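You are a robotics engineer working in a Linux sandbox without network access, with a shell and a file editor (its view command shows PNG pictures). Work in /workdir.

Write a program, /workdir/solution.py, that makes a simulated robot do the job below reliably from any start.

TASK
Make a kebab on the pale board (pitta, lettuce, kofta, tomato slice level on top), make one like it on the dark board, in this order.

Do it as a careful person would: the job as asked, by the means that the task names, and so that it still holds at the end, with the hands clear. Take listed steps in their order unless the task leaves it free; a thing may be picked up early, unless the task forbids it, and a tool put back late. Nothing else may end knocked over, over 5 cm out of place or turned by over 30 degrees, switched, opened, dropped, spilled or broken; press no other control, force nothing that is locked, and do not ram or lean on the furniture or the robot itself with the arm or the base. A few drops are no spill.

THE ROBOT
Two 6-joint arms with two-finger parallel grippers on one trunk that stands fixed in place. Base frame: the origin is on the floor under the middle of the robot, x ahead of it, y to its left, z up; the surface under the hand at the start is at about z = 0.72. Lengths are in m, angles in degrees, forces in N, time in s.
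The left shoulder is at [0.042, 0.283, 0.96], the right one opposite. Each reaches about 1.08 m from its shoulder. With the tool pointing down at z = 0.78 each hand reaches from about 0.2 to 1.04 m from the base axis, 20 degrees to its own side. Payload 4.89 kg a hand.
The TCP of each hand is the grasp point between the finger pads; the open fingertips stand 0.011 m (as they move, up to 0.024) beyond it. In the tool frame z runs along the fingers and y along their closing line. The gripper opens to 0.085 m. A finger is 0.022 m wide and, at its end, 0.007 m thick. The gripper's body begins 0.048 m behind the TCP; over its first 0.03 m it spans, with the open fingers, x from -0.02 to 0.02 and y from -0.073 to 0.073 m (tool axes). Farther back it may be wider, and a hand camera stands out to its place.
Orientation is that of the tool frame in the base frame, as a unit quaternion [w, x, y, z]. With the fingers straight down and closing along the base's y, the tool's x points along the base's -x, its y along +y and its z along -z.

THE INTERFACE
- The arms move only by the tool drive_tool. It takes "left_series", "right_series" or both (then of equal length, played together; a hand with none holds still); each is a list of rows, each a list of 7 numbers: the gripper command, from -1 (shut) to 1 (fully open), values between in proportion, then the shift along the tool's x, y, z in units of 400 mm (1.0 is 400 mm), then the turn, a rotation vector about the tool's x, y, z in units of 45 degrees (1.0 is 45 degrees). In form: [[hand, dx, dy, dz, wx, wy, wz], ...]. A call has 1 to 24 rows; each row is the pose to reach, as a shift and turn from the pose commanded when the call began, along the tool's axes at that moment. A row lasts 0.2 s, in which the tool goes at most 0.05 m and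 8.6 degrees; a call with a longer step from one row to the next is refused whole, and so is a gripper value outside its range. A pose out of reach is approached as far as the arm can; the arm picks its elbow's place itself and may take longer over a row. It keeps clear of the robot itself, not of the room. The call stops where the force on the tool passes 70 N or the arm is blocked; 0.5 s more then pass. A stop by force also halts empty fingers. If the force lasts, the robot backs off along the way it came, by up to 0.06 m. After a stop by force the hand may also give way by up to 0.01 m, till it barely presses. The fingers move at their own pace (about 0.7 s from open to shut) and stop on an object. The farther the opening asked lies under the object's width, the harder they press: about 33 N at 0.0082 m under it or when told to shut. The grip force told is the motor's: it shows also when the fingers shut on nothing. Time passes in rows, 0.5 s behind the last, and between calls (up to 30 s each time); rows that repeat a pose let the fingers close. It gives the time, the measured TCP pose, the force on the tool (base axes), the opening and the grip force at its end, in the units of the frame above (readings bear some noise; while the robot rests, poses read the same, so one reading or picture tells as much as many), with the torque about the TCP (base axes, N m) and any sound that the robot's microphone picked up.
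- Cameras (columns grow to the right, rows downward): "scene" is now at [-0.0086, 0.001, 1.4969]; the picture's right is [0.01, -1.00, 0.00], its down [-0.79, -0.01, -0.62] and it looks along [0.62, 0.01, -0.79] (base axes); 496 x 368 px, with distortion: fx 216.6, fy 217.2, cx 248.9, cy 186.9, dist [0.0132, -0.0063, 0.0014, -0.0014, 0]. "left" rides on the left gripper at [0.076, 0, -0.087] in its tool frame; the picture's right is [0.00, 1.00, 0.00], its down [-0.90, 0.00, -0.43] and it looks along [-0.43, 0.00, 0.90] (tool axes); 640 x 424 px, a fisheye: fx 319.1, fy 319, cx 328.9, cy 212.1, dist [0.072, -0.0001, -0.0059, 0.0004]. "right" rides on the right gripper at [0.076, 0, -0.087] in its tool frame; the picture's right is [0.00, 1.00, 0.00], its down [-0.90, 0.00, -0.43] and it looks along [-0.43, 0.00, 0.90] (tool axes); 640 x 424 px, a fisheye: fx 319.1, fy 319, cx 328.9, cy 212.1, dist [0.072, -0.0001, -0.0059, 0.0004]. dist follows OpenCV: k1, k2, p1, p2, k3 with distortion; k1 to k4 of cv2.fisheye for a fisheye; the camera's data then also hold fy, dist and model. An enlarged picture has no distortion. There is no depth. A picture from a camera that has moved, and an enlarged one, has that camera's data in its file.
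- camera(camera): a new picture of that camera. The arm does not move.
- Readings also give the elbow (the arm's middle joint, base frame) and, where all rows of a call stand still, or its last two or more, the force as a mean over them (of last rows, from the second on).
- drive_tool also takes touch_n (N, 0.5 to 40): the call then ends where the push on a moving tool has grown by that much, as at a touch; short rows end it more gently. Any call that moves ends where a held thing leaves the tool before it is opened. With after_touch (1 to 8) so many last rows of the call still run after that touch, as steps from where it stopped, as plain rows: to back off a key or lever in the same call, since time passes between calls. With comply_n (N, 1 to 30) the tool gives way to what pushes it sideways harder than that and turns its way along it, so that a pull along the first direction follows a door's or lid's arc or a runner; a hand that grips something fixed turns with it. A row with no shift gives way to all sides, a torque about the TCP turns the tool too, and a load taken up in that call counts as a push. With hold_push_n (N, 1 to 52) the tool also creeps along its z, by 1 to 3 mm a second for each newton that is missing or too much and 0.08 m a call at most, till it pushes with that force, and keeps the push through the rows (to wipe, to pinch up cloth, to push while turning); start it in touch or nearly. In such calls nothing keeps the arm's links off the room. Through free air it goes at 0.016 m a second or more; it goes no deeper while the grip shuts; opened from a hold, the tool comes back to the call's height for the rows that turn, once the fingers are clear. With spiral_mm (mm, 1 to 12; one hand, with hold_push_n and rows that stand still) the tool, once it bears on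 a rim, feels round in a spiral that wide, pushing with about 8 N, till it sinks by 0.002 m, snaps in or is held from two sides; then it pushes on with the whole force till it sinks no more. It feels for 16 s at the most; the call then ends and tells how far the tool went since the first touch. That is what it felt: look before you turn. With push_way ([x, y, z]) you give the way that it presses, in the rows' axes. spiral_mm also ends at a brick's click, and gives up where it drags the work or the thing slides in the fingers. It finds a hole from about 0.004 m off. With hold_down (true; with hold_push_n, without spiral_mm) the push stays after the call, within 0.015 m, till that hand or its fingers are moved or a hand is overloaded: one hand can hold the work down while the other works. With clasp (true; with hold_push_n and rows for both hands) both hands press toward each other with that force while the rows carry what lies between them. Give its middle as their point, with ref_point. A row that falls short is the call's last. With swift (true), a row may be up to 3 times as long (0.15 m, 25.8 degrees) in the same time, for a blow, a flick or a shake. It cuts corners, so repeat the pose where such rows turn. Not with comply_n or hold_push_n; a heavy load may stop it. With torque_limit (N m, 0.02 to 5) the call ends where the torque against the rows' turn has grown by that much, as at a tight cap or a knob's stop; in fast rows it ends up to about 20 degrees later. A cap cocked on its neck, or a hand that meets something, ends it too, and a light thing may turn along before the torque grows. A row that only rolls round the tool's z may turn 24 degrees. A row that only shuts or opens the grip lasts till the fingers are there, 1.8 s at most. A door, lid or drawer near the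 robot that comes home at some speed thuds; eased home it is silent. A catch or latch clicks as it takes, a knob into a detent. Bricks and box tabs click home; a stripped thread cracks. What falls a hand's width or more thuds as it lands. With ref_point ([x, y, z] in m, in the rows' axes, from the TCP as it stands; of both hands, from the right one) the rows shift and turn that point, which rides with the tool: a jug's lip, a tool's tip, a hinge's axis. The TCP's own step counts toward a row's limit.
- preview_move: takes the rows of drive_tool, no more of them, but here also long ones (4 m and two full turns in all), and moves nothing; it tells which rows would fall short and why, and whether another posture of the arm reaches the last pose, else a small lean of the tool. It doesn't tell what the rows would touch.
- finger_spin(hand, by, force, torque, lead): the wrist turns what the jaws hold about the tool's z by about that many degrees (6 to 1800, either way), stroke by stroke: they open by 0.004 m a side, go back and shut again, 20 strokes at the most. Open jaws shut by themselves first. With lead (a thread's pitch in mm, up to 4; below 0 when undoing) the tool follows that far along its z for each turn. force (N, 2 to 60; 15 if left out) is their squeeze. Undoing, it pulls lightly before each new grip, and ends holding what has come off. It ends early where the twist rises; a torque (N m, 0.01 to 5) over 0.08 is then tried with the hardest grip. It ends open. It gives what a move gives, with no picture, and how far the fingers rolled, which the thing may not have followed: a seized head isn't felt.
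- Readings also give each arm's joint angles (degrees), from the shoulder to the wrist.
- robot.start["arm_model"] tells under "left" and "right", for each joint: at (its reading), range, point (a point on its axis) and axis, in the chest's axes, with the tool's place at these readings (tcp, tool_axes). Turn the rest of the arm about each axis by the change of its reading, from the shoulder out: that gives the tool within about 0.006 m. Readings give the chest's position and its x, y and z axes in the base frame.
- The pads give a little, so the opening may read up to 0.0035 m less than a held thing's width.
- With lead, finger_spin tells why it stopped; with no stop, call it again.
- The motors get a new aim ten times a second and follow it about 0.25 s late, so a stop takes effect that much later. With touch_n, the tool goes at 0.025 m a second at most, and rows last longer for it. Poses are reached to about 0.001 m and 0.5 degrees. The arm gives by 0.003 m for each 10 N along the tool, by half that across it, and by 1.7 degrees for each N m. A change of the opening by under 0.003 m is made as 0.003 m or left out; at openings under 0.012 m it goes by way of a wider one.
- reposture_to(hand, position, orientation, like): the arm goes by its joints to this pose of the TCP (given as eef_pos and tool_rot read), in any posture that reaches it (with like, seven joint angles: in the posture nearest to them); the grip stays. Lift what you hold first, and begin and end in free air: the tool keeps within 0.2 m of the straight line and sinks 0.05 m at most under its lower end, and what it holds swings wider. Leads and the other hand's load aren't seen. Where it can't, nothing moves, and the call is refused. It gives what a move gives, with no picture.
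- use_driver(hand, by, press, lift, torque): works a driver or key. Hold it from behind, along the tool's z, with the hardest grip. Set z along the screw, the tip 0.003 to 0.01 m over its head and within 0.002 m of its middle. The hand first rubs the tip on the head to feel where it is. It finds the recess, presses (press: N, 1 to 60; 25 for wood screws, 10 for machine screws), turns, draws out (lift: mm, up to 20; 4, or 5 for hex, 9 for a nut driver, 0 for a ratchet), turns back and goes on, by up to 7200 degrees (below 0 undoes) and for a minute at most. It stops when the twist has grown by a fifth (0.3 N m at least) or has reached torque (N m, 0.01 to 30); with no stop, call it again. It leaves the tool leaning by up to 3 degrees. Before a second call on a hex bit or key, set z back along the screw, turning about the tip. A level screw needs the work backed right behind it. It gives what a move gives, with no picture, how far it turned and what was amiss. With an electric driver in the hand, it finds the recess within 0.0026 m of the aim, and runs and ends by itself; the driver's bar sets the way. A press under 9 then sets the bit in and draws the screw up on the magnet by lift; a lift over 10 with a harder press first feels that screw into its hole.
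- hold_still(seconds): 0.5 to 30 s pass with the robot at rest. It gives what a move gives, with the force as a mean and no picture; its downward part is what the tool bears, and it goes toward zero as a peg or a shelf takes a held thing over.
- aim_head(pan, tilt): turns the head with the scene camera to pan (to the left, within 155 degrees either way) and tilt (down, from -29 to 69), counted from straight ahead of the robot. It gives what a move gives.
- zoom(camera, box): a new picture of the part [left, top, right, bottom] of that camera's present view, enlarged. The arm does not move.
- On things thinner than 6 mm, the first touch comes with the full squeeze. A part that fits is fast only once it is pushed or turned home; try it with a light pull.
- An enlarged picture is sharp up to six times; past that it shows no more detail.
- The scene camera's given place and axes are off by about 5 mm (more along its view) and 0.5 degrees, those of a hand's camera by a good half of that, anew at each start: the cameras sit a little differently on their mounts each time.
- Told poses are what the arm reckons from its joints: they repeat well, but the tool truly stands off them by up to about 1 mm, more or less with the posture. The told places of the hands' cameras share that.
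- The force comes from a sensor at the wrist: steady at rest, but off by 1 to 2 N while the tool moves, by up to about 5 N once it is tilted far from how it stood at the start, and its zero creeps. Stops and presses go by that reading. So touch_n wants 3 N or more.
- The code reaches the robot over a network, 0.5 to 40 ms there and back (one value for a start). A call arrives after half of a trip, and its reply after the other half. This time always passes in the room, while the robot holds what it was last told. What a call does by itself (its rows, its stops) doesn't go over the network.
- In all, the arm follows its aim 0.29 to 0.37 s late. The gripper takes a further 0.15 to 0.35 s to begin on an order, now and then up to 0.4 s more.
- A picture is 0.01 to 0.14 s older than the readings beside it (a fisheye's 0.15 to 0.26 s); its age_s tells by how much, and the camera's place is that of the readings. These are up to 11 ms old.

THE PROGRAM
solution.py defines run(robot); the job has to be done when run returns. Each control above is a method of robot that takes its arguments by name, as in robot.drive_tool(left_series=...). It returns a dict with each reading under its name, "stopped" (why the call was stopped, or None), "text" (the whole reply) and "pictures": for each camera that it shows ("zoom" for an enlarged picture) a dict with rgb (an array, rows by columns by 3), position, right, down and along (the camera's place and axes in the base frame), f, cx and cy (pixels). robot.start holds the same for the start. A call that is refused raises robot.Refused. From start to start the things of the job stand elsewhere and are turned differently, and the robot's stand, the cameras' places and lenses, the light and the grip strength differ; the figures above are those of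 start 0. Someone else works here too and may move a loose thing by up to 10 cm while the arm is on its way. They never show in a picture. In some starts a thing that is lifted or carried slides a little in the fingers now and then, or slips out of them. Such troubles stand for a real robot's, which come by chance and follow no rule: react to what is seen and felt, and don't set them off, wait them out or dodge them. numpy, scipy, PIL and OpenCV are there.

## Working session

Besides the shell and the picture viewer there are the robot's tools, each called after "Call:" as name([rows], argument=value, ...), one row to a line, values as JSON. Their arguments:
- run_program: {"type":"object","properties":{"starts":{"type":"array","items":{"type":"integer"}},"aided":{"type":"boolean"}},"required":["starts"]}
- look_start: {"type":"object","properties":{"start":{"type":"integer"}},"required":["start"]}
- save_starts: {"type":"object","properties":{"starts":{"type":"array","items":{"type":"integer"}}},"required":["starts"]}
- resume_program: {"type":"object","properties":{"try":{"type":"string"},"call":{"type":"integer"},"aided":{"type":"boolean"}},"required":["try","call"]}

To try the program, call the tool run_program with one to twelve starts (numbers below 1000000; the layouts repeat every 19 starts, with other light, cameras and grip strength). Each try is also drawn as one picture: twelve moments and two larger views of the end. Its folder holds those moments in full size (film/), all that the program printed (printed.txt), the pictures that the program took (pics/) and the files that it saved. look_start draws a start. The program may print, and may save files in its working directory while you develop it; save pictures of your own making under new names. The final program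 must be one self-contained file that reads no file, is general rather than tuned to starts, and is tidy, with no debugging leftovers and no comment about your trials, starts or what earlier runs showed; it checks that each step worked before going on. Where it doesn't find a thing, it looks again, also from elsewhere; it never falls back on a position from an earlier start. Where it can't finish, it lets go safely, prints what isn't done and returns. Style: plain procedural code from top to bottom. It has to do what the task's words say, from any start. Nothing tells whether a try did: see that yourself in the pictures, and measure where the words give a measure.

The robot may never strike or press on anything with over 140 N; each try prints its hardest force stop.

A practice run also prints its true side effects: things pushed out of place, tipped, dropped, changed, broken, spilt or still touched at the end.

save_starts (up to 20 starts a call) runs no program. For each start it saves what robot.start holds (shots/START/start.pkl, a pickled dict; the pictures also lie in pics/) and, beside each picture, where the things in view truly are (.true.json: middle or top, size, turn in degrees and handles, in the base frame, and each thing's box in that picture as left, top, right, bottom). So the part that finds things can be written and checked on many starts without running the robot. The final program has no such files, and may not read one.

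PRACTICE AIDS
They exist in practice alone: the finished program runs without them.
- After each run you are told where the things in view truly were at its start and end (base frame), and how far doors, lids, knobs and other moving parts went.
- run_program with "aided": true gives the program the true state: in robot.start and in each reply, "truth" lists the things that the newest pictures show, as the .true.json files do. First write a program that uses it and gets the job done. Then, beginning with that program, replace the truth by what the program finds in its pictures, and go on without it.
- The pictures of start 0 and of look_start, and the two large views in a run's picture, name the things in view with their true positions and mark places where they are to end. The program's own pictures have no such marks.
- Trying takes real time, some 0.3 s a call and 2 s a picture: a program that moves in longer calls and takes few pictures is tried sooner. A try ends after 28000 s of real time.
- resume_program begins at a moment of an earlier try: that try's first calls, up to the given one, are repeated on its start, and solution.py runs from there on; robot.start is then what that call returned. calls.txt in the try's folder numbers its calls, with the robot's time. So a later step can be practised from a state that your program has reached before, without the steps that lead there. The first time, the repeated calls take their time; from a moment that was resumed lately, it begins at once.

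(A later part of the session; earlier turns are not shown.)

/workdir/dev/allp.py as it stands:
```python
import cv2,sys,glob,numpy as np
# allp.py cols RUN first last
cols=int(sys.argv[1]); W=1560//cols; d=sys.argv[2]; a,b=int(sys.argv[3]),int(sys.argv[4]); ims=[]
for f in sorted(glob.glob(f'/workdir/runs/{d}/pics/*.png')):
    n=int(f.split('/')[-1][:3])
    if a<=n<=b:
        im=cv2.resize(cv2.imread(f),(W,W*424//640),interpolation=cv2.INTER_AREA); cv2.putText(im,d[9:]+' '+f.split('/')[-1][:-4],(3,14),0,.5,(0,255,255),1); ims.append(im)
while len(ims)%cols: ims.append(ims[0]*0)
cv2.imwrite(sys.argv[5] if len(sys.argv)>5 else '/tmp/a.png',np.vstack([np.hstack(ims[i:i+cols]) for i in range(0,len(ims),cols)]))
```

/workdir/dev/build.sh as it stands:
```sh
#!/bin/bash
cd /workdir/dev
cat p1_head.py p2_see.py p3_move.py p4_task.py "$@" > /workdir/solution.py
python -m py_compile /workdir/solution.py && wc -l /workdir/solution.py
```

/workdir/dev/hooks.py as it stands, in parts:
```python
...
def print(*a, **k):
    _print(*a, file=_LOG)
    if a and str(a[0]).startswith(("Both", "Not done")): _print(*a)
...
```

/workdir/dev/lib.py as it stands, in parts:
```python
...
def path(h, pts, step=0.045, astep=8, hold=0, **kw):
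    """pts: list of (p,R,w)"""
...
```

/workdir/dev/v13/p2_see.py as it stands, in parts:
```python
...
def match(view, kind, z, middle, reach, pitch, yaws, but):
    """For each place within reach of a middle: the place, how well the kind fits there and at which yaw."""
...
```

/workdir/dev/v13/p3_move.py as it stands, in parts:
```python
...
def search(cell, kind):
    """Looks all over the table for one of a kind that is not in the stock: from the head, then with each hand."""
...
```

View /tmp/a.png

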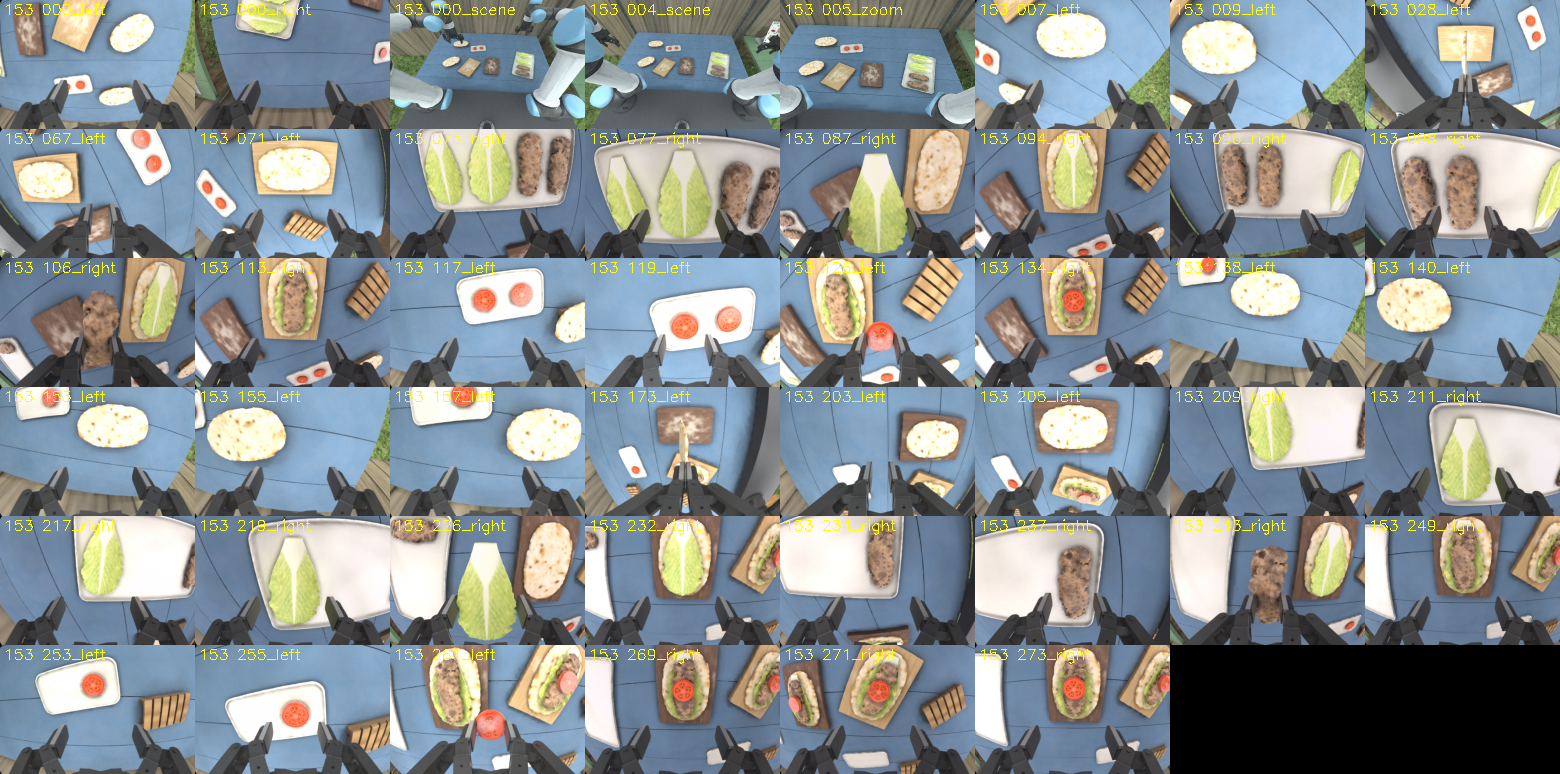

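View /tmp/b.png

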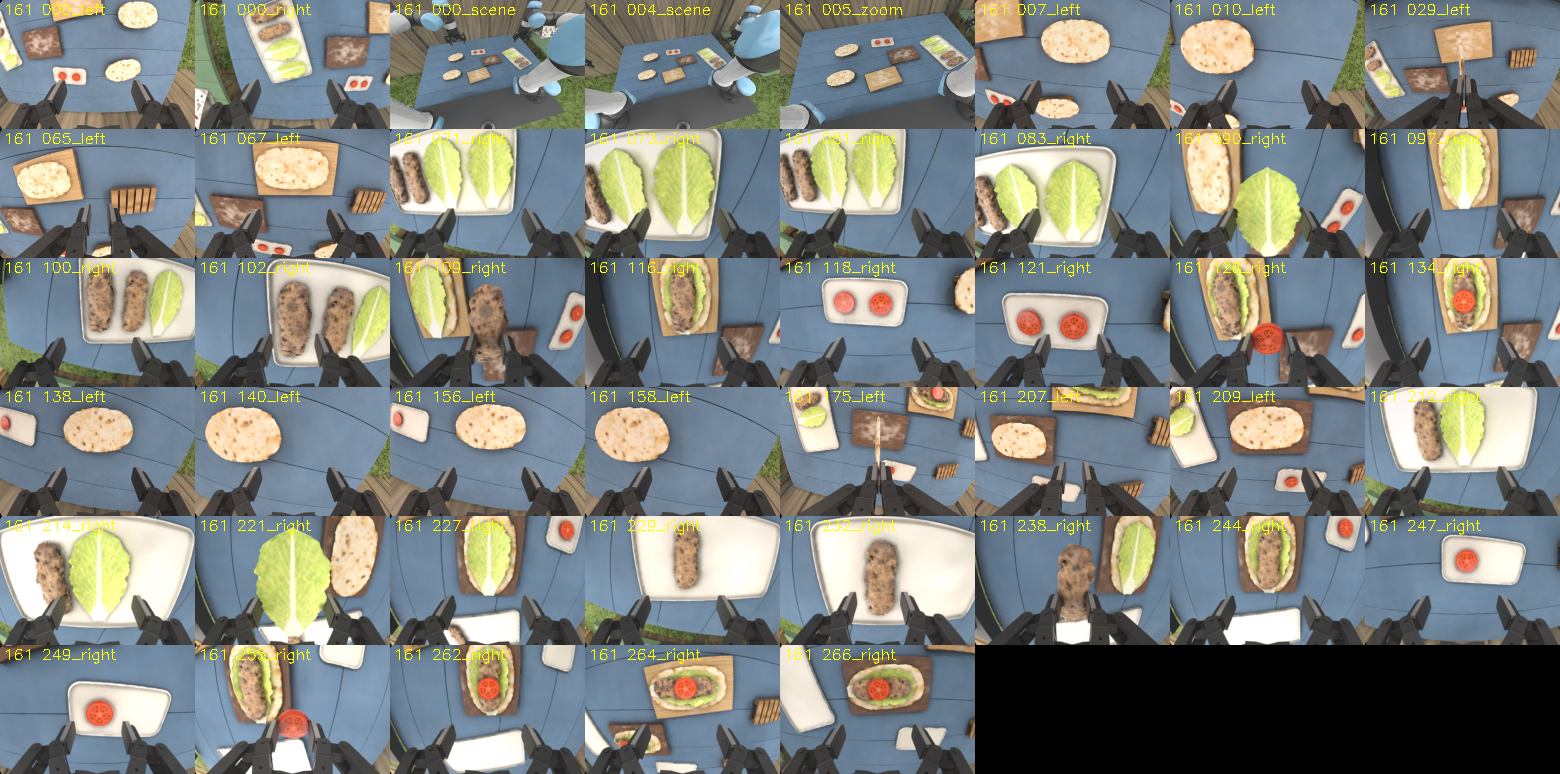

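View /tmp/c.png

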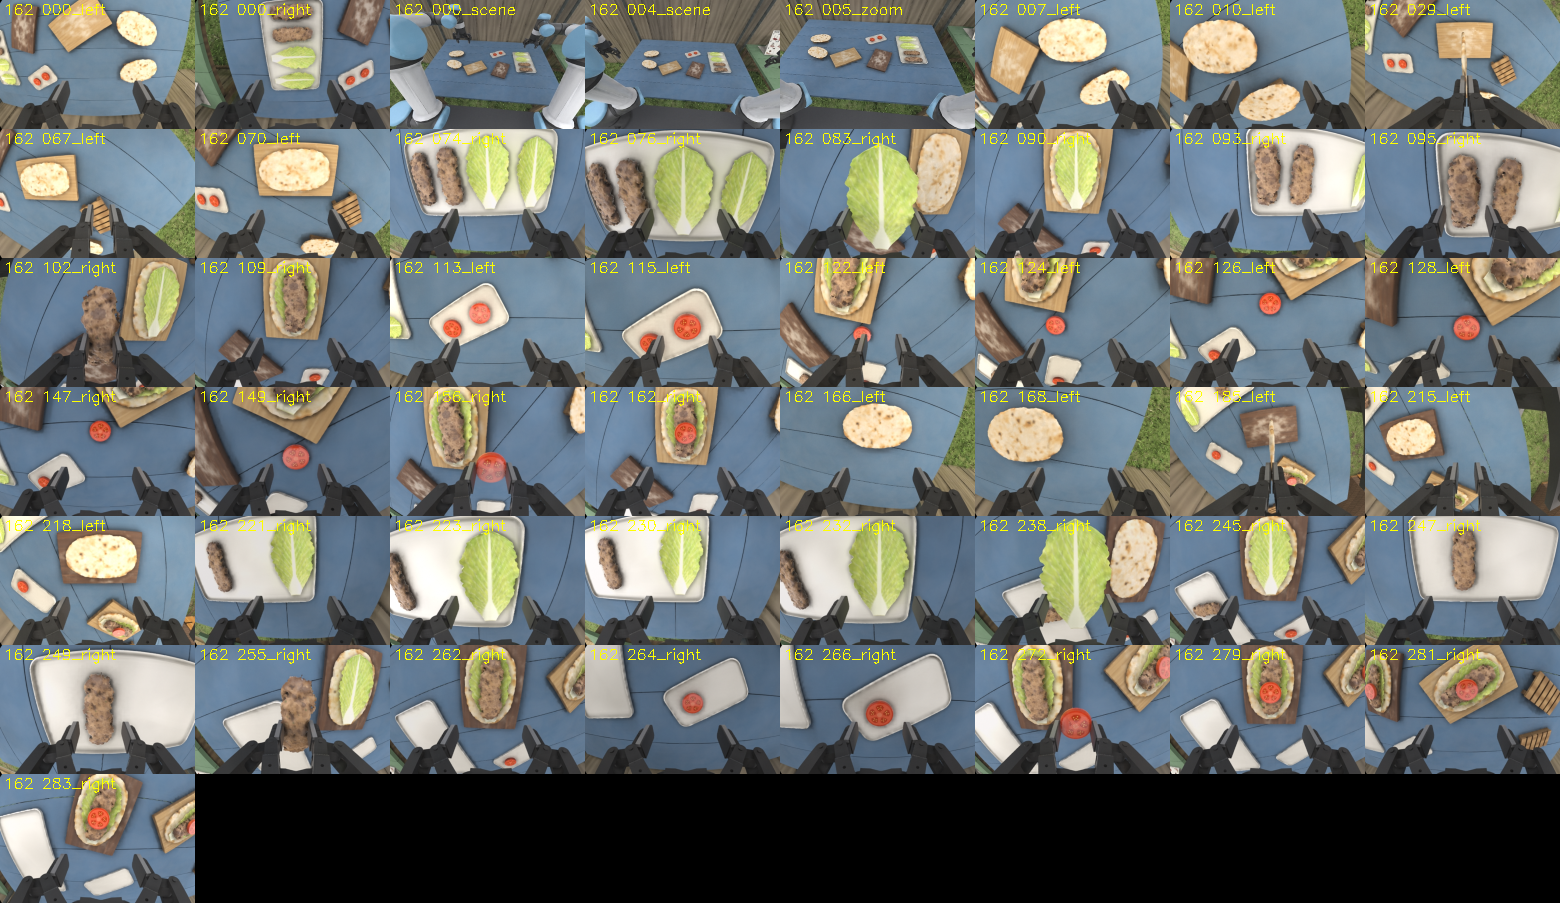

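```bash
cd /workdir/dev; python allp.py 8 119_start152 0 400 /tmp/a.png; python allp.py 8 119_start155 0 400 /tmp/b.png
```

```text
(no output)
```

View /tmp/a.png

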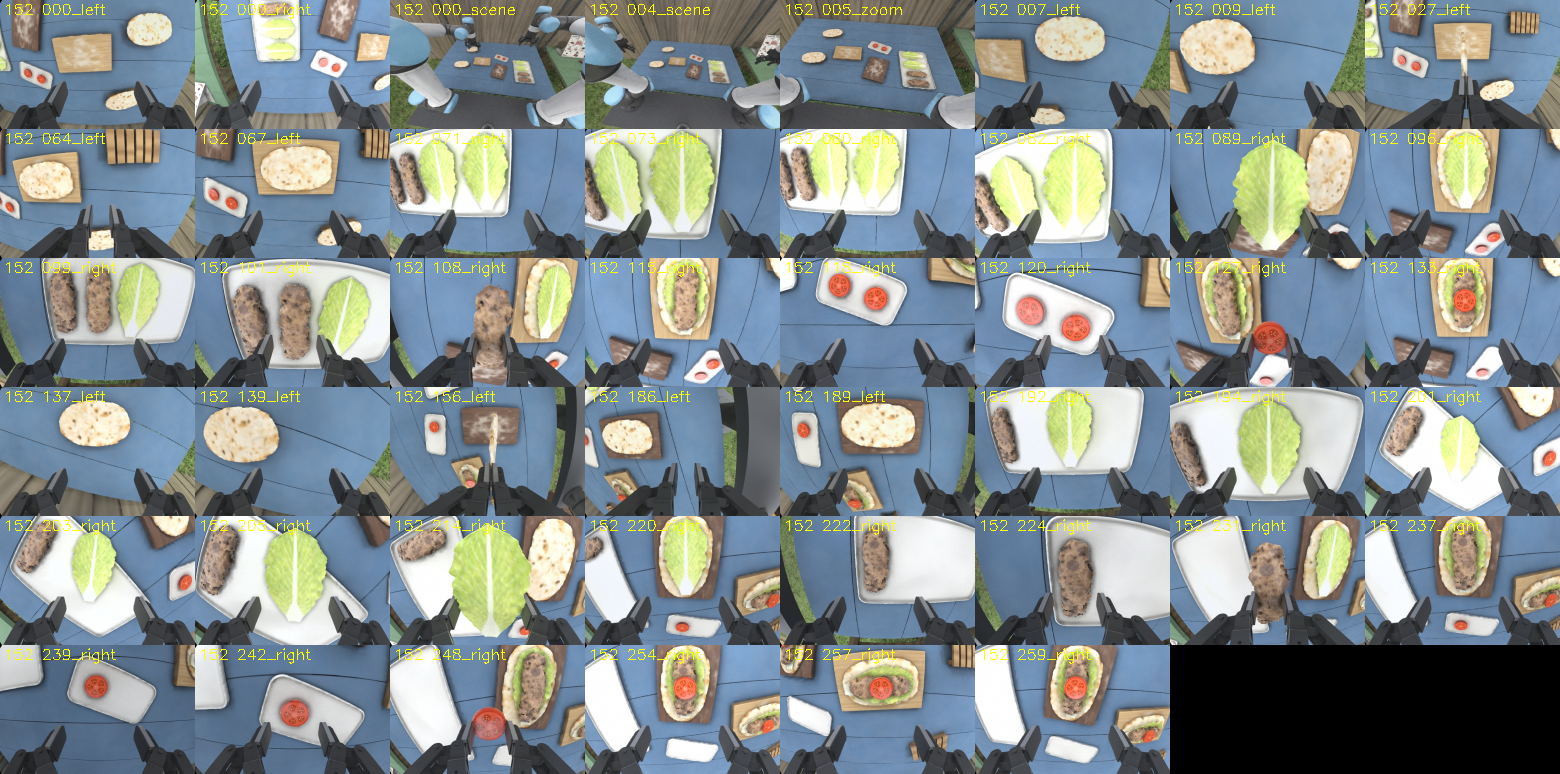

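View /tmp/b.png

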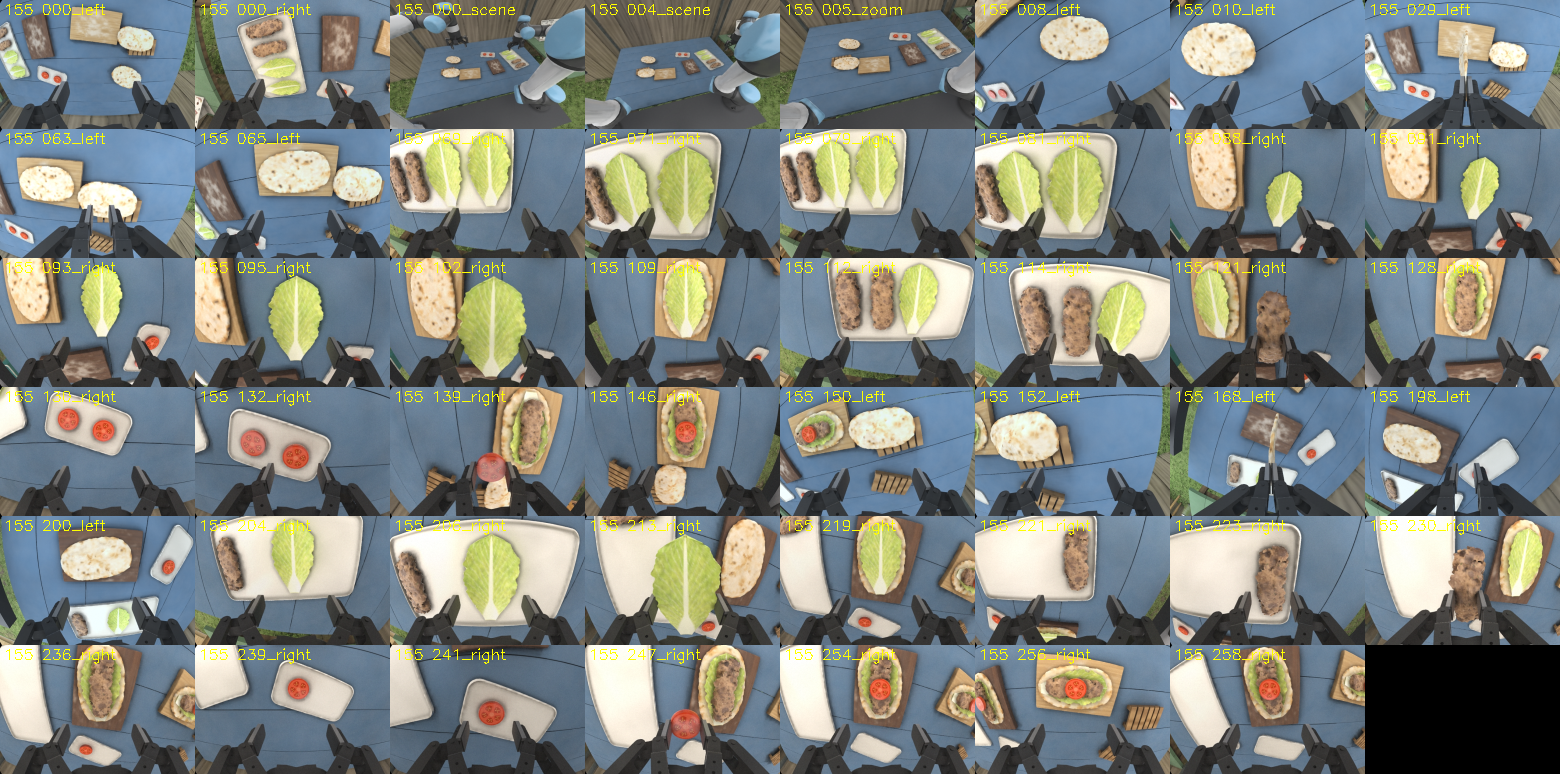

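```bash
cd /workdir/dev; cp ../solution.py final_v13.py; md5sum final_v13.py; ./build.sh hooks.py
```

```text
143d50e06db9736d1b1bfd13fba0617e  final_v13.py
1270 /workdir/solution.py
```

Call:
run_program(starts=[152,155,162,169,171,172], aided=true)

```text
start 152: the program ran to its end; ended at 319 s after 213 calls; force stops 0; side effects: none; picture: runs/121_start152/film.png
truly, at the start (base frame, m): warm pitta middle [0.524, 0.403, 0.751]; warm pitta middle [0.839, 0.341, 0.751]; cos lettuce leaf middle [0.555, -0.323, 0.732], turned -89.0 degrees; cos lettuce leaf middle [0.653, -0.321, 0.732], turned -89.0 degrees; lamb kofta middle [0.401, -0.33, 0.734]; lamb kofta middle [0.473, -0.331, 0.733]; tomato slice middle [0.738, -0.039, 0.729]; tomato slice middle [0.709, -0.109, 0.729]; pale board middle [0.622, 0.167, 0.729], turned -87.0 degrees; dark board middle [0.485, -0.055, 0.729], turned 168.0 degrees; slatted trivet middle [0.524, 0.403, 0.734], turned -83.0 degrees; white fillings tray middle [0.531, -0.325, 0.726], turned -89.0 degrees; slatted trivet middle [0.839, 0.341, 0.734], turned -71.0 degrees; white tomato dish middle [0.724, -0.074, 0.724], turned -112.0 degrees
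truly, at the end (base frame, m): warm pitta middle [0.622, 0.169, 0.741]; warm pitta middle [0.476, -0.056, 0.741]; cos lettuce leaf middle [0.485, -0.059, 0.749], turned -15.0 degrees; cos lettuce leaf middle [0.623, 0.17, 0.75], turned -83.0 degrees; lamb kofta middle [0.484, -0.06, 0.756]; lamb kofta middle [0.624, 0.163, 0.756]; tomato slice middle [0.624, 0.166, 0.769]; tomato slice middle [0.482, -0.06, 0.769]; pale board middle [0.622, 0.167, 0.729], turned -87.0 degrees; dark board middle [0.485, -0.055, 0.729], turned 168.0 degrees; slatted trivet middle [0.524, 0.403, 0.734], turned -83.0 degrees; white fillings tray middle [0.531, -0.325, 0.726], turned -89.0 degrees
Both kebabs are made.

start 155: the program ran to its end; ended at 334 s after 210 calls; force stops 0; side effects: none; picture: runs/121_start155/film.png
truly, at the start (base frame, m): warm pitta middle [0.55, 0.214, 0.745]; warm pitta middle [0.746, 0.192, 0.751]; cos lettuce leaf middle [0.63, -0.489, 0.732], turned -78.0 degrees; cos lettuce leaf middle [0.727, -0.468, 0.732], turned -78.0 degrees; lamb kofta middle [0.481, -0.524, 0.734]; lamb kofta middle [0.551, -0.511, 0.733]; tomato slice middle [0.771, -0.183, 0.729]; tomato slice middle [0.746, -0.255, 0.729]; pale board middle [0.498, 0.034, 0.729], turned -98.0 degrees; dark board middle [0.536, -0.249, 0.729], turned 5.0 degrees; white fillings tray middle [0.608, -0.495, 0.726], turned -78.0 degrees; slatted trivet middle [0.585, 0.25, 0.734], turned -90.0 degrees; white tomato dish middle [0.759, -0.219, 0.724], turned -109.0 degrees; slatted trivet middle [0.746, 0.193, 0.734], turned -120.0 degrees
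truly, at the end (base frame, m): warm pitta middle [0.528, -0.251, 0.741]; warm pitta middle [0.499, 0.037, 0.741]; cos lettuce leaf middle [0.525, -0.252, 0.75], turned 11.0 degrees; cos lettuce leaf middle [0.5, 0.031, 0.75], turned -93.0 degrees; lamb kofta middle [0.523, -0.249, 0.756]; lamb kofta middle [0.499, 0.026, 0.756]; tomato slice middle [0.5, 0.034, 0.769]; tomato slice middle [0.524, -0.248, 0.77]; pale board middle [0.498, 0.035, 0.729], turned -98.0 degrees; dark board middle [0.536, -0.249, 0.729], turned 5.0 degrees; white fillings tray middle [0.608, -0.495, 0.726], turned -78.0 degrees; slatted trivet middle [0.585, 0.25, 0.734], turned -90.0 degrees
Both kebabs are made.

start 162: the program ran to its end; ended at 367 s after 222 calls; force stops 0; side effects: none; picture: runs/121_start162/film.png
truly, at the start (base frame, m): warm pitta middle [0.615, 0.415, 0.751]; warm pitta middle [0.794, 0.447, 0.751]; cos lettuce leaf middle [0.768, -0.316, 0.732], turned -87.0 degrees; cos lettuce leaf middle [0.867, -0.311, 0.732], turned -87.0 degrees; lamb kofta middle [0.615, -0.327, 0.734]; lamb kofta middle [0.686, -0.326, 0.733]; tomato slice middle [0.837, -0.002, 0.729]; tomato slice middle [0.873, -0.069, 0.729]; pale board middle [0.596, 0.194, 0.729], turned 122.0 degrees; dark board middle [0.592, -0.071, 0.729], turned 163.0 degrees; white fillings tray middle [0.745, -0.319, 0.726], turned -87.0 degrees; slatted trivet middle [0.614, 0.415, 0.734], turned -116.0 degrees; slatted trivet middle [0.794, 0.447, 0.734], turned -78.0 degrees; white tomato dish middle [0.855, -0.036, 0.724], turned -61.0 degrees
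truly, at the end (base frame, m): warm pitta middle [0.597, 0.19, 0.741]; warm pitta middle [0.588, -0.07, 0.741]; cos lettuce leaf middle [0.596, 0.198, 0.75], turned -50.0 degrees; cos lettuce leaf middle [0.583, -0.063, 0.75], turned -10.0 degrees; lamb kofta middle [0.597, 0.196, 0.756]; lamb kofta middle [0.589, -0.065, 0.756]; tomato slice middle [0.599, 0.196, 0.769]; tomato slice middle [0.584, -0.063, 0.769]; pale board middle [0.596, 0.194, 0.729], turned 122.0 degrees; dark board middle [0.592, -0.071, 0.729], turned 163.0 degrees; slatted trivet middle [0.614, 0.415, 0.734], turned -116.0 degrees
Both kebabs are made.

start 169: the program ran to its end; ended at 317 s after 215 calls; force stops 0; side effects: none; picture: runs/121_start169/film.png
truly, at the start (base frame, m): warm pitta middle [0.568, 0.327, 0.751]; warm pitta middle [0.81, 0.268, 0.751]; cos lettuce leaf middle [0.717, -0.449, 0.732], turned -97.0 degrees; cos lettuce leaf middle [0.815, -0.461, 0.732], turned -97.0 degrees; lamb kofta middle [0.564, -0.433, 0.734]; lamb kofta middle [0.635, -0.444, 0.733]; tomato slice middle [0.831, -0.029, 0.729]; tomato slice middle [0.875, -0.092, 0.729]; pale board middle [0.599, 0.062, 0.729], turned 8.0 degrees; dark board middle [0.559, -0.156, 0.729], turned 84.0 degrees; white fillings tray middle [0.694, -0.447, 0.726], turned -97.0 degrees; slatted trivet middle [0.568, 0.326, 0.734], turned -103.0 degrees; slatted trivet middle [0.81, 0.268, 0.734], turned -124.0 degrees
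truly, at the end (base frame, m): warm pitta middle [0.598, 0.064, 0.741]; warm pitta middle [0.566, -0.151, 0.741]; cos lettuce leaf middle [0.589, 0.062, 0.75], turned -176.0 degrees; cos lettuce leaf middle [0.562, -0.15, 0.75], turned -96.0 degrees; lamb kofta middle [0.59, 0.062, 0.756]; lamb kofta middle [0.562, -0.151, 0.756]; tomato slice middle [0.592, 0.062, 0.769]; tomato slice middle [0.563, -0.148, 0.769]; pale board middle [0.599, 0.062, 0.729], turned 8.0 degrees; dark board middle [0.559, -0.156, 0.729], turned 84.0 degrees; slatted trivet middle [0.568, 0.326, 0.734], turned -103.0 degrees; white fillings tray middle [0.694, -0.447, 0.726], turned -97.0 degrees
Both kebabs are made.

start 171: the program ran to its end; ended at 321 s after 208 calls; force stops 0; side effects: none; picture: runs/121_start171/film.png
truly, at the start (base frame, m): warm pitta middle [0.524, 0.403, 0.751]; warm pitta middle [0.839, 0.341, 0.751]; cos lettuce leaf middle [0.555, -0.323, 0.732], turned -89.0 degrees; cos lettuce leaf middle [0.653, -0.321, 0.732], turned -89.0 degrees; lamb kofta middle [0.401, -0.33, 0.734]; lamb kofta middle [0.473, -0.331, 0.733]; tomato slice middle [0.738, -0.039, 0.729]; tomato slice middle [0.709, -0.109, 0.729]; pale board middle [0.622, 0.167, 0.729], turned -87.0 degrees; dark board middle [0.485, -0.055, 0.729], turned 168.0 degrees; white fillings tray middle [0.531, -0.325, 0.726], turned -89.0 degrees; slatted trivet middle [0.839, 0.341, 0.734], turned -71.0 degrees; slatted trivet middle [0.524, 0.403, 0.734], turned -83.0 degrees; white tomato dish middle [0.724, -0.074, 0.724], turned -112.0 degrees
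truly, at the end (base frame, m): warm pitta middle [0.621, 0.163, 0.741]; warm pitta middle [0.479, -0.057, 0.741]; cos lettuce leaf middle [0.62, 0.165, 0.75], turned -86.0 degrees; cos lettuce leaf middle [0.484, -0.06, 0.749], turned 162.0 degrees; lamb kofta middle [0.483, -0.061, 0.755]; lamb kofta middle [0.622, 0.16, 0.756]; tomato slice middle [0.48, -0.061, 0.769]; tomato slice middle [0.623, 0.163, 0.769]; pale board middle [0.622, 0.167, 0.729], turned -87.0 degrees; dark board middle [0.485, -0.055, 0.729], turned 168.0 degrees; slatted trivet middle [0.524, 0.403, 0.734], turned -83.0 degrees; white fillings tray middle [0.531, -0.325, 0.726], turned -89.0 degrees
Both kebabs are made.

start 172: the program ran to its end; ended at 394 s after 238 calls; force stops 0; side effects: none; picture: runs/121_start172/film.png
truly, at the start (base frame, m): warm pitta middle [0.484, 0.404, 0.751]; warm pitta middle [0.777, 0.371, 0.751]; cos lettuce leaf middle [0.535, -0.346, 0.732], turned -105.0 degrees; cos lettuce leaf middle [0.631, -0.371, 0.732], turned -105.0 degrees; lamb kofta middle [0.386, -0.31, 0.734]; lamb kofta middle [0.455, -0.33, 0.733]; tomato slice middle [0.723, 0.197, 0.729]; tomato slice middle [0.736, 0.122, 0.729]; pale board middle [0.435, 0.21, 0.729], turned -25.0 degrees; dark board middle [0.461, -0.011, 0.729], turned 178.0 degrees; white tomato dish middle [0.729, 0.159, 0.724], turned -80.0 degrees; slatted trivet middle [0.777, 0.372, 0.734], turned -80.0 degrees; white fillings tray middle [0.513, -0.341, 0.726], turned -105.0 degrees; slatted trivet middle [0.484, 0.403, 0.734], turned -55.0 degrees
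truly, at the end (base frame, m): warm pitta middle [0.439, 0.21, 0.741]; warm pitta middle [0.456, -0.011, 0.741]; cos lettuce leaf middle [0.461, -0.01, 0.75], turned -179.0 degrees; cos lettuce leaf middle [0.446, 0.205, 0.749], turned 154.0 degrees; lamb kofta middle [0.459, -0.009, 0.755]; lamb kofta middle [0.449, 0.205, 0.755]; tomato slice middle [0.461, -0.008, 0.769]; tomato slice middle [0.44, 0.211, 0.769]; pale board middle [0.435, 0.21, 0.729], turned -25.0 degrees; dark board middle [0.461, -0.011, 0.729], turned 178.0 degrees; slatted trivet middle [0.484, 0.403, 0.734], turned -55.0 degrees; white fillings tray middle [0.513, -0.341, 0.726], turned -105.0 degrees
Both kebabs are made.
```

```bash
cd /workdir/dev; cp final_v13.py ../solution.py; python sm.py '121_*'
```

```text
121_start152 nogrip#17 8.8N | miss#63 6.9N | 5.1N | 4.0N | nogrip#125 8.8N | 5.4N | 5.0N | 4.2N |  |  | t=319.4
121_start155 nogrip#17 4.7N | miss#60 4.1N | 3.8N | 3.7N | nogrip#122 4.5N | 5.2N | 4.8N | 4.4N |  |  | t=334.2
121_start162 nogrip#17 3.5N | 4.6N | 4.6N | 3.3N | miss#114 nogrip#127 3.4N | miss#166 3.3N LOST#176 nostack#176 | 4.5N | 3.5N |  |  | t=367.1
121_start169 nogrip#17 3.9N | 3.7N | 5.0N | 4.0N | nogrip#119 4.8N | miss#162 3.7N | 4.2N | 3.2N |  |  | t=317.4
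121_start171 3.1N | 5.5N | 4.3N | 4.8N | 3.1N | miss#155 3.7N | 5.5N | 3.7N |  |  | t=321.0
121_start172 3.8N | miss#65 2.9N | 4.4N | 4.5N | 3.9N | 5.4N | 6.1N LOST#187 carryfail#187 drag#199 5.4N | 4.6N |  |  | t=394.2
```

```bash
cd /workdir/dev; awk '/#160 /,/#186 /' ../runs/121_start162/log.txt | cut -c1-240; echo ------; awk '/#178 /,/#191 /' ../runs/121_start172/log.txt | cut -c1-240
```

```text
  #160 t=None camera {'camera': 'left'}
 spot: pitta [ 0.586 -0.072] yaw 169 z 0.7380 fit 0.66 | err [-2. -2.] true z 0.741 yaw None
 choose_hand: left
  #161 t=284.6 l rows 6 p [0.6006, -0.0469, 0.8891] F [-0.9, 1.1, -0.8] w 0.0851 gf 0.0   
  #162 t=None camera {'camera': 'left'}
 spot: pitta [ 0.592 -0.074] yaw 169 z 0.7380 fit 0.70 | err [ 4. -4.] true z 0.741 yaw None
 inspect: pitta [ 0.592 -0.074] yaw 169 z 0.7380 fit 0.70 | err [ 4. -4.] true z 0.741 yaw None
 lies_right: True
 add_layer: True
  #163 t=288.9 l rows 15 p [0.4496, 0.5595, 1.011] F [-0.3, 0.4, -0.8] w 0.0851 gf 0.1   
 choose_hand: right
  #164 t=291.9 r rows 12 p [0.8735, -0.3412, 0.8327] F [0.2, 0.5, 0.3] w 0.0851 gf 0.0   
  #165 t=None camera {'camera': 'right'}
 spot: lettuce [ 0.875 -0.31 ] yaw 92 z 0.7240 fit 0.85 | err [6. 1.] true z 0.732 yaw -87.0
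 inspect: lettuce [ 0.875 -0.31 ] yaw 92 z 0.7240 fit 0.85 | err [6. 1.] true z 0.732 yaw -87.0
 lies_right: False
 choose_grip: {'cost': 0.709, 'along': -0.006, 'turn': 0, 'width': 0.078, 'across': 0.0, 'opening': 0.085}
  #166 t=293.5 r rows 3 p [0.8744, -0.3169, 0.7728] F [0.1, -0.1, 0.1] w 0.0851 gf 0.1   
      TRUTH t=293.5 cos lettuce leaf [0.84, -0.302, 0.732] yaw -87.0 tilt 2 top None
  #167 t=None camera {'camera': 'right'}
 spot: lettuce [ 0.842 -0.301] yaw 94 z 0.7240 fit 0.79 | err [2. 1.] true z 0.732 yaw -87.0
 pick_filling: None
 choose_hand: right
  #168 t=295.9 r rows 3 p [0.8747, -0.3408, 0.8327] F [0.0, 0.8, 0.1] w 0.0851 gf 0.0   
  #169 t=None camera {'camera': 'right'}
 spot: lettuce [ 0.842 -0.303] yaw 94 z 0.7240 fit 0.82 | err [ 2. -1.] true z 0.732 yaw -87.0
 inspect: lettuce [ 0.842 -0.303] yaw 94 z 0.7240 fit 0.82 | err [ 2. -1.] true z 0.732 yaw -87.0
 lies_right: False
 choose_grip: {'cost': 1.066, 'along': -0.006, 'turn': 0, 'width': 0.078, 'across': 0.0, 'opening': 0.085}
  #170 t=297.6 r rows 4 p [0.8413, -0.3096, 0.7727] F [-0.4, 1.1, -0.8] w 0.0851 gf 0.1   
  #171 t=None camera {'camera': 'right'}
 spot: lettuce [ 0.841 -0.302] yaw 93 z 0.7240 fit 0.85 | err [ 1. -0.] true z 0.732 yaw -87.0
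  #172 t=298.7 r rows 1 p [0.8399, -0.3085, 0.7547] F [0.2, 0.3, 0.0] w 0.0851 gf 0.0   
  #173 t=301.1 r rows 11 p [0.8398, -0.3084, 0.7345] F [-0.6, 0.3, 0.6] w 0.0851 gf 0.1 {'touch_n': 3} STOP stopped in row 9 (right hand): the force on the tool changed by as much as was asked; the commanded pose now l 
  #174 t=302.0 r rows 1 p [0.8416, -0.3084, 0.7398] F [0.1, 0.8, -1.2] w 0.0851 gf 0.0   
  #175 t=303.3 r rows 1 p [0.8416, -0.3084, 0.7408] F [-0.2, 1.2, 0.6] w 0.0764 gf 3.3   
 squeeze: True
 pick_filling: lettuce [ 0.841 -0.302] yaw 93 z 0.7235 fit 0.85 | err [-2. -1.] true z 0.732 yaw -87.0
  #176 t=305.5 r rows 14 p [0.7412, -0.2645, 0.8346] F [-1.1, 0.2, -0.2] w 0.0756 gf 2.1  STOP stopped in row 8 (right hand): the held thing left the tool; the commanded pose is now the measured one 
      TRUTH t=305.5 cos lettuce leaf [0.738, -0.255, 0.824] yaw -58.0 tilt 5 top None
  #177 t=None camera {'camera': 'right'}
 follow_stack: False pitta [ 0.592 -0.074] yaw 169 z 0.7380 fit 0.70 | err [ 4. -4.] true z 0.741 yaw None
  #178 t=307.6 r rows 6 p [0.5972, -0.2022, 0.8947] F [-0.1, 0.6, -0.4] w 0.0756 gf 1.4   
      TRUTH t=307.6 cos lettuce leaf [0.588, -0.197, 0.884] yaw -14.0 tilt 5 top None
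  #179 t=None camera {'camera': 'right'}
 follow_stack: True pitta [ 0.584 -0.068] yaw 173 z 0.7380 fit 0.70 | err [-4.  2.] true z 0.741 yaw None
 approach_stack: True
 slid: None
  #180 t=309.8 r rows 6 p [0.5901, -0.0683, 0.7849] F [0.4, 0.7, -0.5] w 0.0756 gf 1.7   
      TRUTH t=309.8 cos lettuce leaf [0.581, -0.064, 0.774] yaw -10.0 tilt 5 top None
  #181 t=311.7 r rows 6 p [0.59, -0.0685, 0.7625] F [0.4, 0.7, -0.2] w 0.0756 gf 1.9 {'touch_n': 3}  
      TRUTH t=311.7 cos lettuce leaf [0.581, -0.064, 0.752] yaw -10.0 tilt 5 top None
  #182 t=313.0 r rows 1 p [0.5899, -0.0685, 0.7624] F [0.2, 0.7, -0.4] w 0.0851 gf 0.0   
  #183 t=314.3 r rows 3 p [0.5897, -0.0684, 0.7924] F [-0.5, 0.9, -1.0] w 0.0851 gf 0.1   
 choose_hand: right
  #184 t=315.4 r rows 2 p [0.6133, -0.0713, 0.856] F [-0.6, 0.3, -0.8] w 0.0851 gf 0.1   
  #185 t=None camera {'camera': 'right'}
 spot: lettuce [ 0.584 -0.064] yaw 170 z 0.7450 fit 0.86 | err [ 2. -1.] true z 0.751 yaw -10.0
 inspect: lettuce [ 0.584 -0.064] yaw 170 z 0.7450 fit 0.86 | err [ 2. -1.] true z 0.751 yaw -10.0
 lies_right: True
 add_layer: True
 choose_hand: right
  #186 t=318.6 r rows 11 p [0.6935, -0.3525, 0.8348] F [-0.3, 0.8, -0.6] w 0.0851 gf 0.0   
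------
  #178 t=None camera {'camera': 'right'}
 spot: lettuce [ 0.459 -0.011] yaw 0 z 0.7450 fit 0.82 | err [-2. -1.] true z 0.751 yaw -179.0
 inspect: lettuce [ 0.459 -0.011] yaw 0 z 0.7450 fit 0.82 | err [-2. -1.] true z 0.751 yaw -179.0
 lies_right: True
 add_layer: True
 choose_hand: right
  #179 t=306.5 r rows 11 p [0.4067, -0.278, 0.8343] F [0.0, 0.1, 0.3] w 0.0851 gf 0.1   
  #180 t=None camera {'camera': 'right'}
 spot: kofta [ 0.385 -0.311] yaw 75 z 0.7240 fit 0.69 | err [-1. -1.] true z 0.734 yaw None
 inspect: kofta [ 0.385 -0.311] yaw 75 z 0.7240 fit 0.69 | err [-1. -1.] true z 0.734 yaw None
 lies_right: False
 choose_grip: {'cost': -0.054, 'along': 0, 'turn': 0, 'width': 0.042, 'across': -0.001, 'opening': 0.056}
  #181 t=308.2 r rows 4 p [0.3854, -0.3102, 0.7831] F [0.4, -0.3, 0.4] w 0.0564 gf 0.0   
  #182 t=None camera {'camera': 'right'}
 spot: kofta [ 0.385 -0.312] yaw 76 z 0.7240 fit 0.61 | err [-1. -2.] true z 0.734 yaw None
  #183 t=309.3 r rows 1 p [0.3857, -0.3113, 0.7649] F [0.1, -0.2, -0.2] w 0.0564 gf 0.1   
  #184 t=311.7 r rows 11 p [0.3861, -0.3115, 0.7455] F [0.8, 0.1, 1.3] w 0.0564 gf 0.0 {'touch_n': 3} STOP stopped in row 9 (right hand): the force on the tool changed by as much as was asked; the commanded pose now l 
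  #185 t=312.6 r rows 1 p [0.3855, -0.3125, 0.7533] F [0.2, 0.0, 0.0] w 0.0564 gf 0.0   
  #186 t=314.1 r rows 1 p [0.3853, -0.3122, 0.7541] F [-0.1, -0.2, 2.5] w 0.0315 gf 6.1   
 squeeze: True
 pick_filling: kofta [ 0.386  -0.3122] yaw 76 z 0.7260 fit 0.61 | err [ 1.  -3.2] true z 0.734 yaw None
  #187 t=317.9 r rows 13 p [0.4888, -0.1363, 0.8439] F [0.4, -0.3, -0.2] w 0.0265 gf 0.0  STOP stopped in row 13 (right hand): the held thing left the tool; the commanded pose is now the measured one 
      TRUTH t=317.9 lamb kofta [0.471, -0.149, 0.781] yaw None tilt None top 0.845 corners [[0.477, -0.127, 0.837], [0.45, -0.146, 0.83], [0.453, -0.169, 0.797], [0.493, -0.147, 0.766]]
  #188 t=None camera {'camera': 'right'}
 approach_stack: False
 choose_hand: right
  #189 t=319.6 r rows 1 p [0.5188, -0.1363, 0.8349] F [0.1, -0.1, 0.5] w 0.0851 gf 0.1   
      TRUTH t=319.6 lamb kofta [0.519, -0.192, 0.729] yaw None tilt None top 0.739 corners [[0.494, -0.143, 0.733], [0.466, -0.166, 0.728], [0.55, -0.239, 0.727], [0.576, -0.219, 0.734]]
  #190 t=None camera {'camera': 'right'}
 spot: kofta [ 0.5158 -0.1923] yaw 138 z 0.7240 fit 0.46 | err [-3.2 -0.3] true z 0.729 yaw None
  #191 t=321.7 r rows 6 p [0.538, -0.2127, 0.8349] F [0.3, 0.0, 0.1] w 0.0851 gf 0.1   
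```

```bash
cd /workdir/dev; cat > t19.py <<'E'
import re,glob,os
import numpy as np
R=[]
for d in sorted(glob.glob('/workdir/runs/*')):
    n=int(os.path.basename(d).split('_')[0]) if os.path.basename(d)[0].isdigit() else -1
    if n<60 or not os.path.exists(d+'/log.txt'): continue
    L=open(d+'/log.txt').read().split('\n')
    for i,l in enumerate(L):
        m=re.match(r' pick_filling: (lettuce|kofta|tomato)',l)
        if not m: continue
        prev=[x for x in L[max(0,i-8):i] if re.match(r'\s+#\d+ t=[\d.]+ [lr] rows',x)]
        if not prev: continue
        w,gf=map(float,re.search(r' w ([\d.]+) gf ([\d.]+)',prev[-1]).groups())
        g=[x for x in L[max(0,i-25):i] if x.startswith(' choose_grip')]
        along=re.search(r"'along': ([-\d.]+)",g[-1])[1] if g else None
        seq=[];res=None;staged=False
        for x in L[i+1:i+60]:
            if x.startswith('DROP'): staged=True
            mm=re.match(r'\s+#\d+ t=[\d.]+ [lr] rows.* w ([\d.]+) gf ([\d.]+)',x)
            if mm: seq.append(float(mm[2]))
            if x.startswith(' approach_stack'): res='True' in x; break
        if not staged and res is not None: R.append((m[1],gf,w,along,seq,res,os.path.basename(d)))
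for k in ('lettuce','kofta','tomato'):
    r=[x for x in R if x[0]==k]
    print(k,len(r),'fails',sum(not x[5] for x in r))
    for lo,hi in ((0,2.6),(2.6,3),(3,3.5),(3.5,4),(4,5),(5,6),(6,7),(7,99)):
        q=[x for x in r if lo<=x[1]<hi]
        if q: print('  ',lo,hi,len(q),sum(not x[5] for x in q),'end gf',np.round(np.percentile([x[4][-1] for x in q if x[4] and x[5]] or [0],[5,50,95]),1))
    for x in r:
        if not x[5]: print('     ',x[1:5],x[6])
E
python t19.py
```

```text
lettuce 178 fails 25
   0 2.6 10 3 end gf [1.9 2.3 2.8]
   2.6 3 10 2 end gf [1.6 2.5 3.2]
   3 3.5 14 2 end gf [1.6 2.7 3.4]
   3.5 4 27 3 end gf [2.8 3.2 4.5]
   4 5 62 9 end gf [2.9 3.8 4.5]
   5 6 25 0 end gf [3.9 4.6 5.3]
   6 7 10 1 end gf [4.8 5.7 6.6]
   7 99 20 5 end gf [ 4.3  7.5 13.5]
      (3.6, 0.0765, '-0.006', [4.2, 3.9, 0.0, 0.1, 0.0, 0.1, 0.0, 0.1, 0.1, 4.9, 3.8]) 064_start26
      (2.6, 0.0775, '0.02', [0.0]) 064_start26
      (3.5, 0.0769, '-0.006', [4.2, 4.0, 0.1, 0.1, 0.0, 0.1, 0.0, 0.5, 0.1, 4.1, 3.3]) 064_start40
      (3.3, 0.0756, '-0.006', [0.0]) 064_start40
      (2.3, 0.0708, '-0.006', [0.0]) 064_start40
      (2.8, 0.076, '-0.006', [2.3, 2.7, 0.0, 0.1, 0.1, 0.0, 0.0, 0.1, 0.1, 4.0, 3.0]) 064_start49
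      (4.7, 0.0763, '-0.006', [3.9, 4.8, 0.1, 0.2, 0.1, 0.0, 0.1, 0.4, 0.1, 3.9, 3.3]) 064_start52
      (4.7, 0.0765, '-0.006', [3.6, 3.9, 0.1, 0.2, 0.1, 0.1, 0.0, 0.0, 0.1, 5.3, 4.1, 4.6, 3.7, 4.2, 4.0]) 065_start26
      (4.0, 0.0764, '-0.006', [4.0, 4.1, 0.1, 0.1, 0.0, 0.0, 0.0, 0.0, 0.2, 4.2, 4.1, 3.6, 3.5, 4.0, 3.2]) 065_start40
      (3.1, 0.076, '-0.006', [2.8, 2.9, 0.0, 0.0, 0.1, 0.1, 0.0, 0.3, 0.1, 4.1, 3.3, 2.8, 3.9, 3.4, 3.8]) 065_start49
      (4.3, 0.0763, '-0.006', [4.3, 4.9, 0.1, 0.1, 0.1, 0.1, 0.1, 0.1, 0.0, 4.4, 3.3, 3.6, 2.9, 3.2, 3.6]) 065_start52
      (23.4, 0.072, '-0.006', [0.0]) 066_start67
      (26.9, 0.0728, '-0.006', [0.0]) 067_start61
      (3.5, 0.0755, '-0.006', [0.0]) 067_start80
      (19.8, 0.0712, '-0.006', [0.1]) 100_start120
      (4.9, 0.0776, '-0.006', [0.1]) 111_start140
      (2.5, 0.0588, '0.058', [0.1]) 111_start140
      (15.9, 0.0736, '-0.006', [0.1]) 111_start140
      (2.5, 0.076, '-0.006', [0.1]) 111_start140
      (4.3, 0.0763, '-0.006', [0.0]) 117_start133
      (4.2, 0.076, '-0.006', [0.0]) 117_start140
      (4.3, 0.0624, '0.058', [0.1]) 117_start140
      (6.0, 0.0609, '-0.038', [0.1]) 118_start127
      (28.5, 0.074, '0.02', [0.1]) 118_start131
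      (4.2, 0.0603, '-0.038', [0.1]) 118_start136
kofta 154 fails 21
   3 3.5 4 3 end gf [1.8 1.8 1.8]
   3.5 4 10 2 end gf [3.  3.4 3.9]
   4 5 66 11 end gf [3.  3.8 4.6]
   5 6 60 3 end gf [3.6 4.3 5.2]
   6 7 8 2 end gf [4.4 4.8 5.6]
   7 99 6 0 end gf [3.3 4.8 5.8]
      (4.9, 0.0307, '0', [3.8]) 064_start26
      (4.1, 0.0321, '0', [3.3]) 064_start40
      (3.4, 0.0321, '0', [0.0, 0.2, 0.1, 0.1, 0.2, 0.2, 0.1, 3.4, 0.1]) 064_start40
      (4.0, 0.0324, '0', [3.0]) 064_start49
      (3.9, 0.0311, '0', [3.3]) 064_start52
      (5.1, 0.0311, '0', [1.3, 1.5, 0.0, 0.0, 0.2, 0.1, 0.0, 0.1, 0.0, 0.0, 4.8, 3.9, 3.1, 3.6, 3.6, 3.3]) 064_start52
      (5.3, 0.0307, '0', [4.1, 4.6, 3.7, 4.2, 4.0]) 065_start26
      (4.2, 0.0321, '0', [4.1, 3.6, 3.5, 4.0, 3.2]) 065_start40
      (4.1, 0.0317, '0', [3.3, 2.8, 3.9, 3.4, 3.8]) 065_start49
      (4.4, 0.0315, '0', [3.3, 3.6, 2.9, 3.2, 3.6]) 065_start52
      (4.9, 0.0311, '0', [0.6, 0.1, 0.0, 0.1, 0.1, 0.2, 0.1, 4.4, 3.5, 3.1, 3.2, 3.3, 3.1]) 065_start52
      (5.8, 0.0315, '-0.02', [4.2, 4.1, 4.2, 4.3, 4.4]) 065_start52
      (4.0, 0.0308, '0', [0.1]) 088_start85
      (4.8, 0.0312, '0', [0.1]) 111_start140
      (3.8, 0.0316, '0', [0.0]) 112_start140
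      (4.3, 0.0313, '0', [0.1]) 117_start128
      (3.4, 0.0292, '0.02', [0.1]) 117_start128
      (4.0, 0.0316, '0.02', [0.0]) 117_start140
      (3.2, 0.0308, '0', [0.0]) 117_start140
      (6.5, 0.0276, '0', [0.0]) 117_start140
      (6.1, 0.0315, '0', [0.0]) 121_start172
tomato 153 fails 17
   0 2.6 1 0 end gf [4.3 4.3 4.3]
   2.6 3 4 0 end gf [2.9 3.  3.4]
   3 3.5 20 1 end gf [2.2 3.1 3.3]
   3.5 4 50 2 end gf [1.6 3.  3.9]
   4 5 67 10 end gf [1.8 3.2 3.9]
   5 6 8 3 end gf [2.5 3.6 4.8]
   6 7 2 0 end gf [3.7 3.7 3.7]
   7 99 1 1 end gf [0. 0. 0.]
      (3.4, 0.0407, '0', [0.1]) 064_start40
      (4.8, 0.0403, '0', [3.9, 3.1, 3.6, 3.6, 3.3]) 064_start52
      (4.2, 0.0399, '0', [3.9, 3.2, 3.0, 3.9, 3.8]) 064_start52
      (3.8, 0.0399, '0', [3.6, 4.2, 3.4, 3.3, 3.4]) 064_start52
      (4.1, 0.0399, '0', [3.3, 3.9, 4.3, 4.0, 3.7]) 064_start52
      (4.4, 0.0399, '0', [3.8, 3.3, 3.8, 3.6, 4.0]) 064_start52
      (4.9, 0.0399, '0', [3.6, 3.6, 3.5, 3.4, 3.8]) 064_start52
      (5.2, 0.0392, '0', [4.6, 4.3, 5.1, 4.6, 4.3]) 064_start52
      (4.4, 0.0399, '0', [3.6, 3.7, 4.0, 3.8, 4.4]) 064_start52
      (5.2, 0.0392, '0', [4.7, 5.1, 4.7, 5.3, 5.0]) 064_start52
      (4.3, 0.0399, '0', [3.7, 3.6, 3.9, 3.6, 4.0]) 064_start52
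      (5.5, 0.0388, '0', [5.3, 4.4, 4.4, 4.1, 4.6]) 064_start52
      (4.2, 0.0403, '0', [3.9, 3.4, 3.4, 3.3, 3.5]) 064_start52
      (4.4, 0.0399, '0', [3.5, 3.1, 3.2, 3.3, 3.1]) 065_start52
      (10.0, 0.0364, '0', [0.1]) 100_start121
      (4.0, 0.0405, '0', [0.1]) 100_start124
      (3.5, 0.04, '0', [0.1]) 100_start124
```

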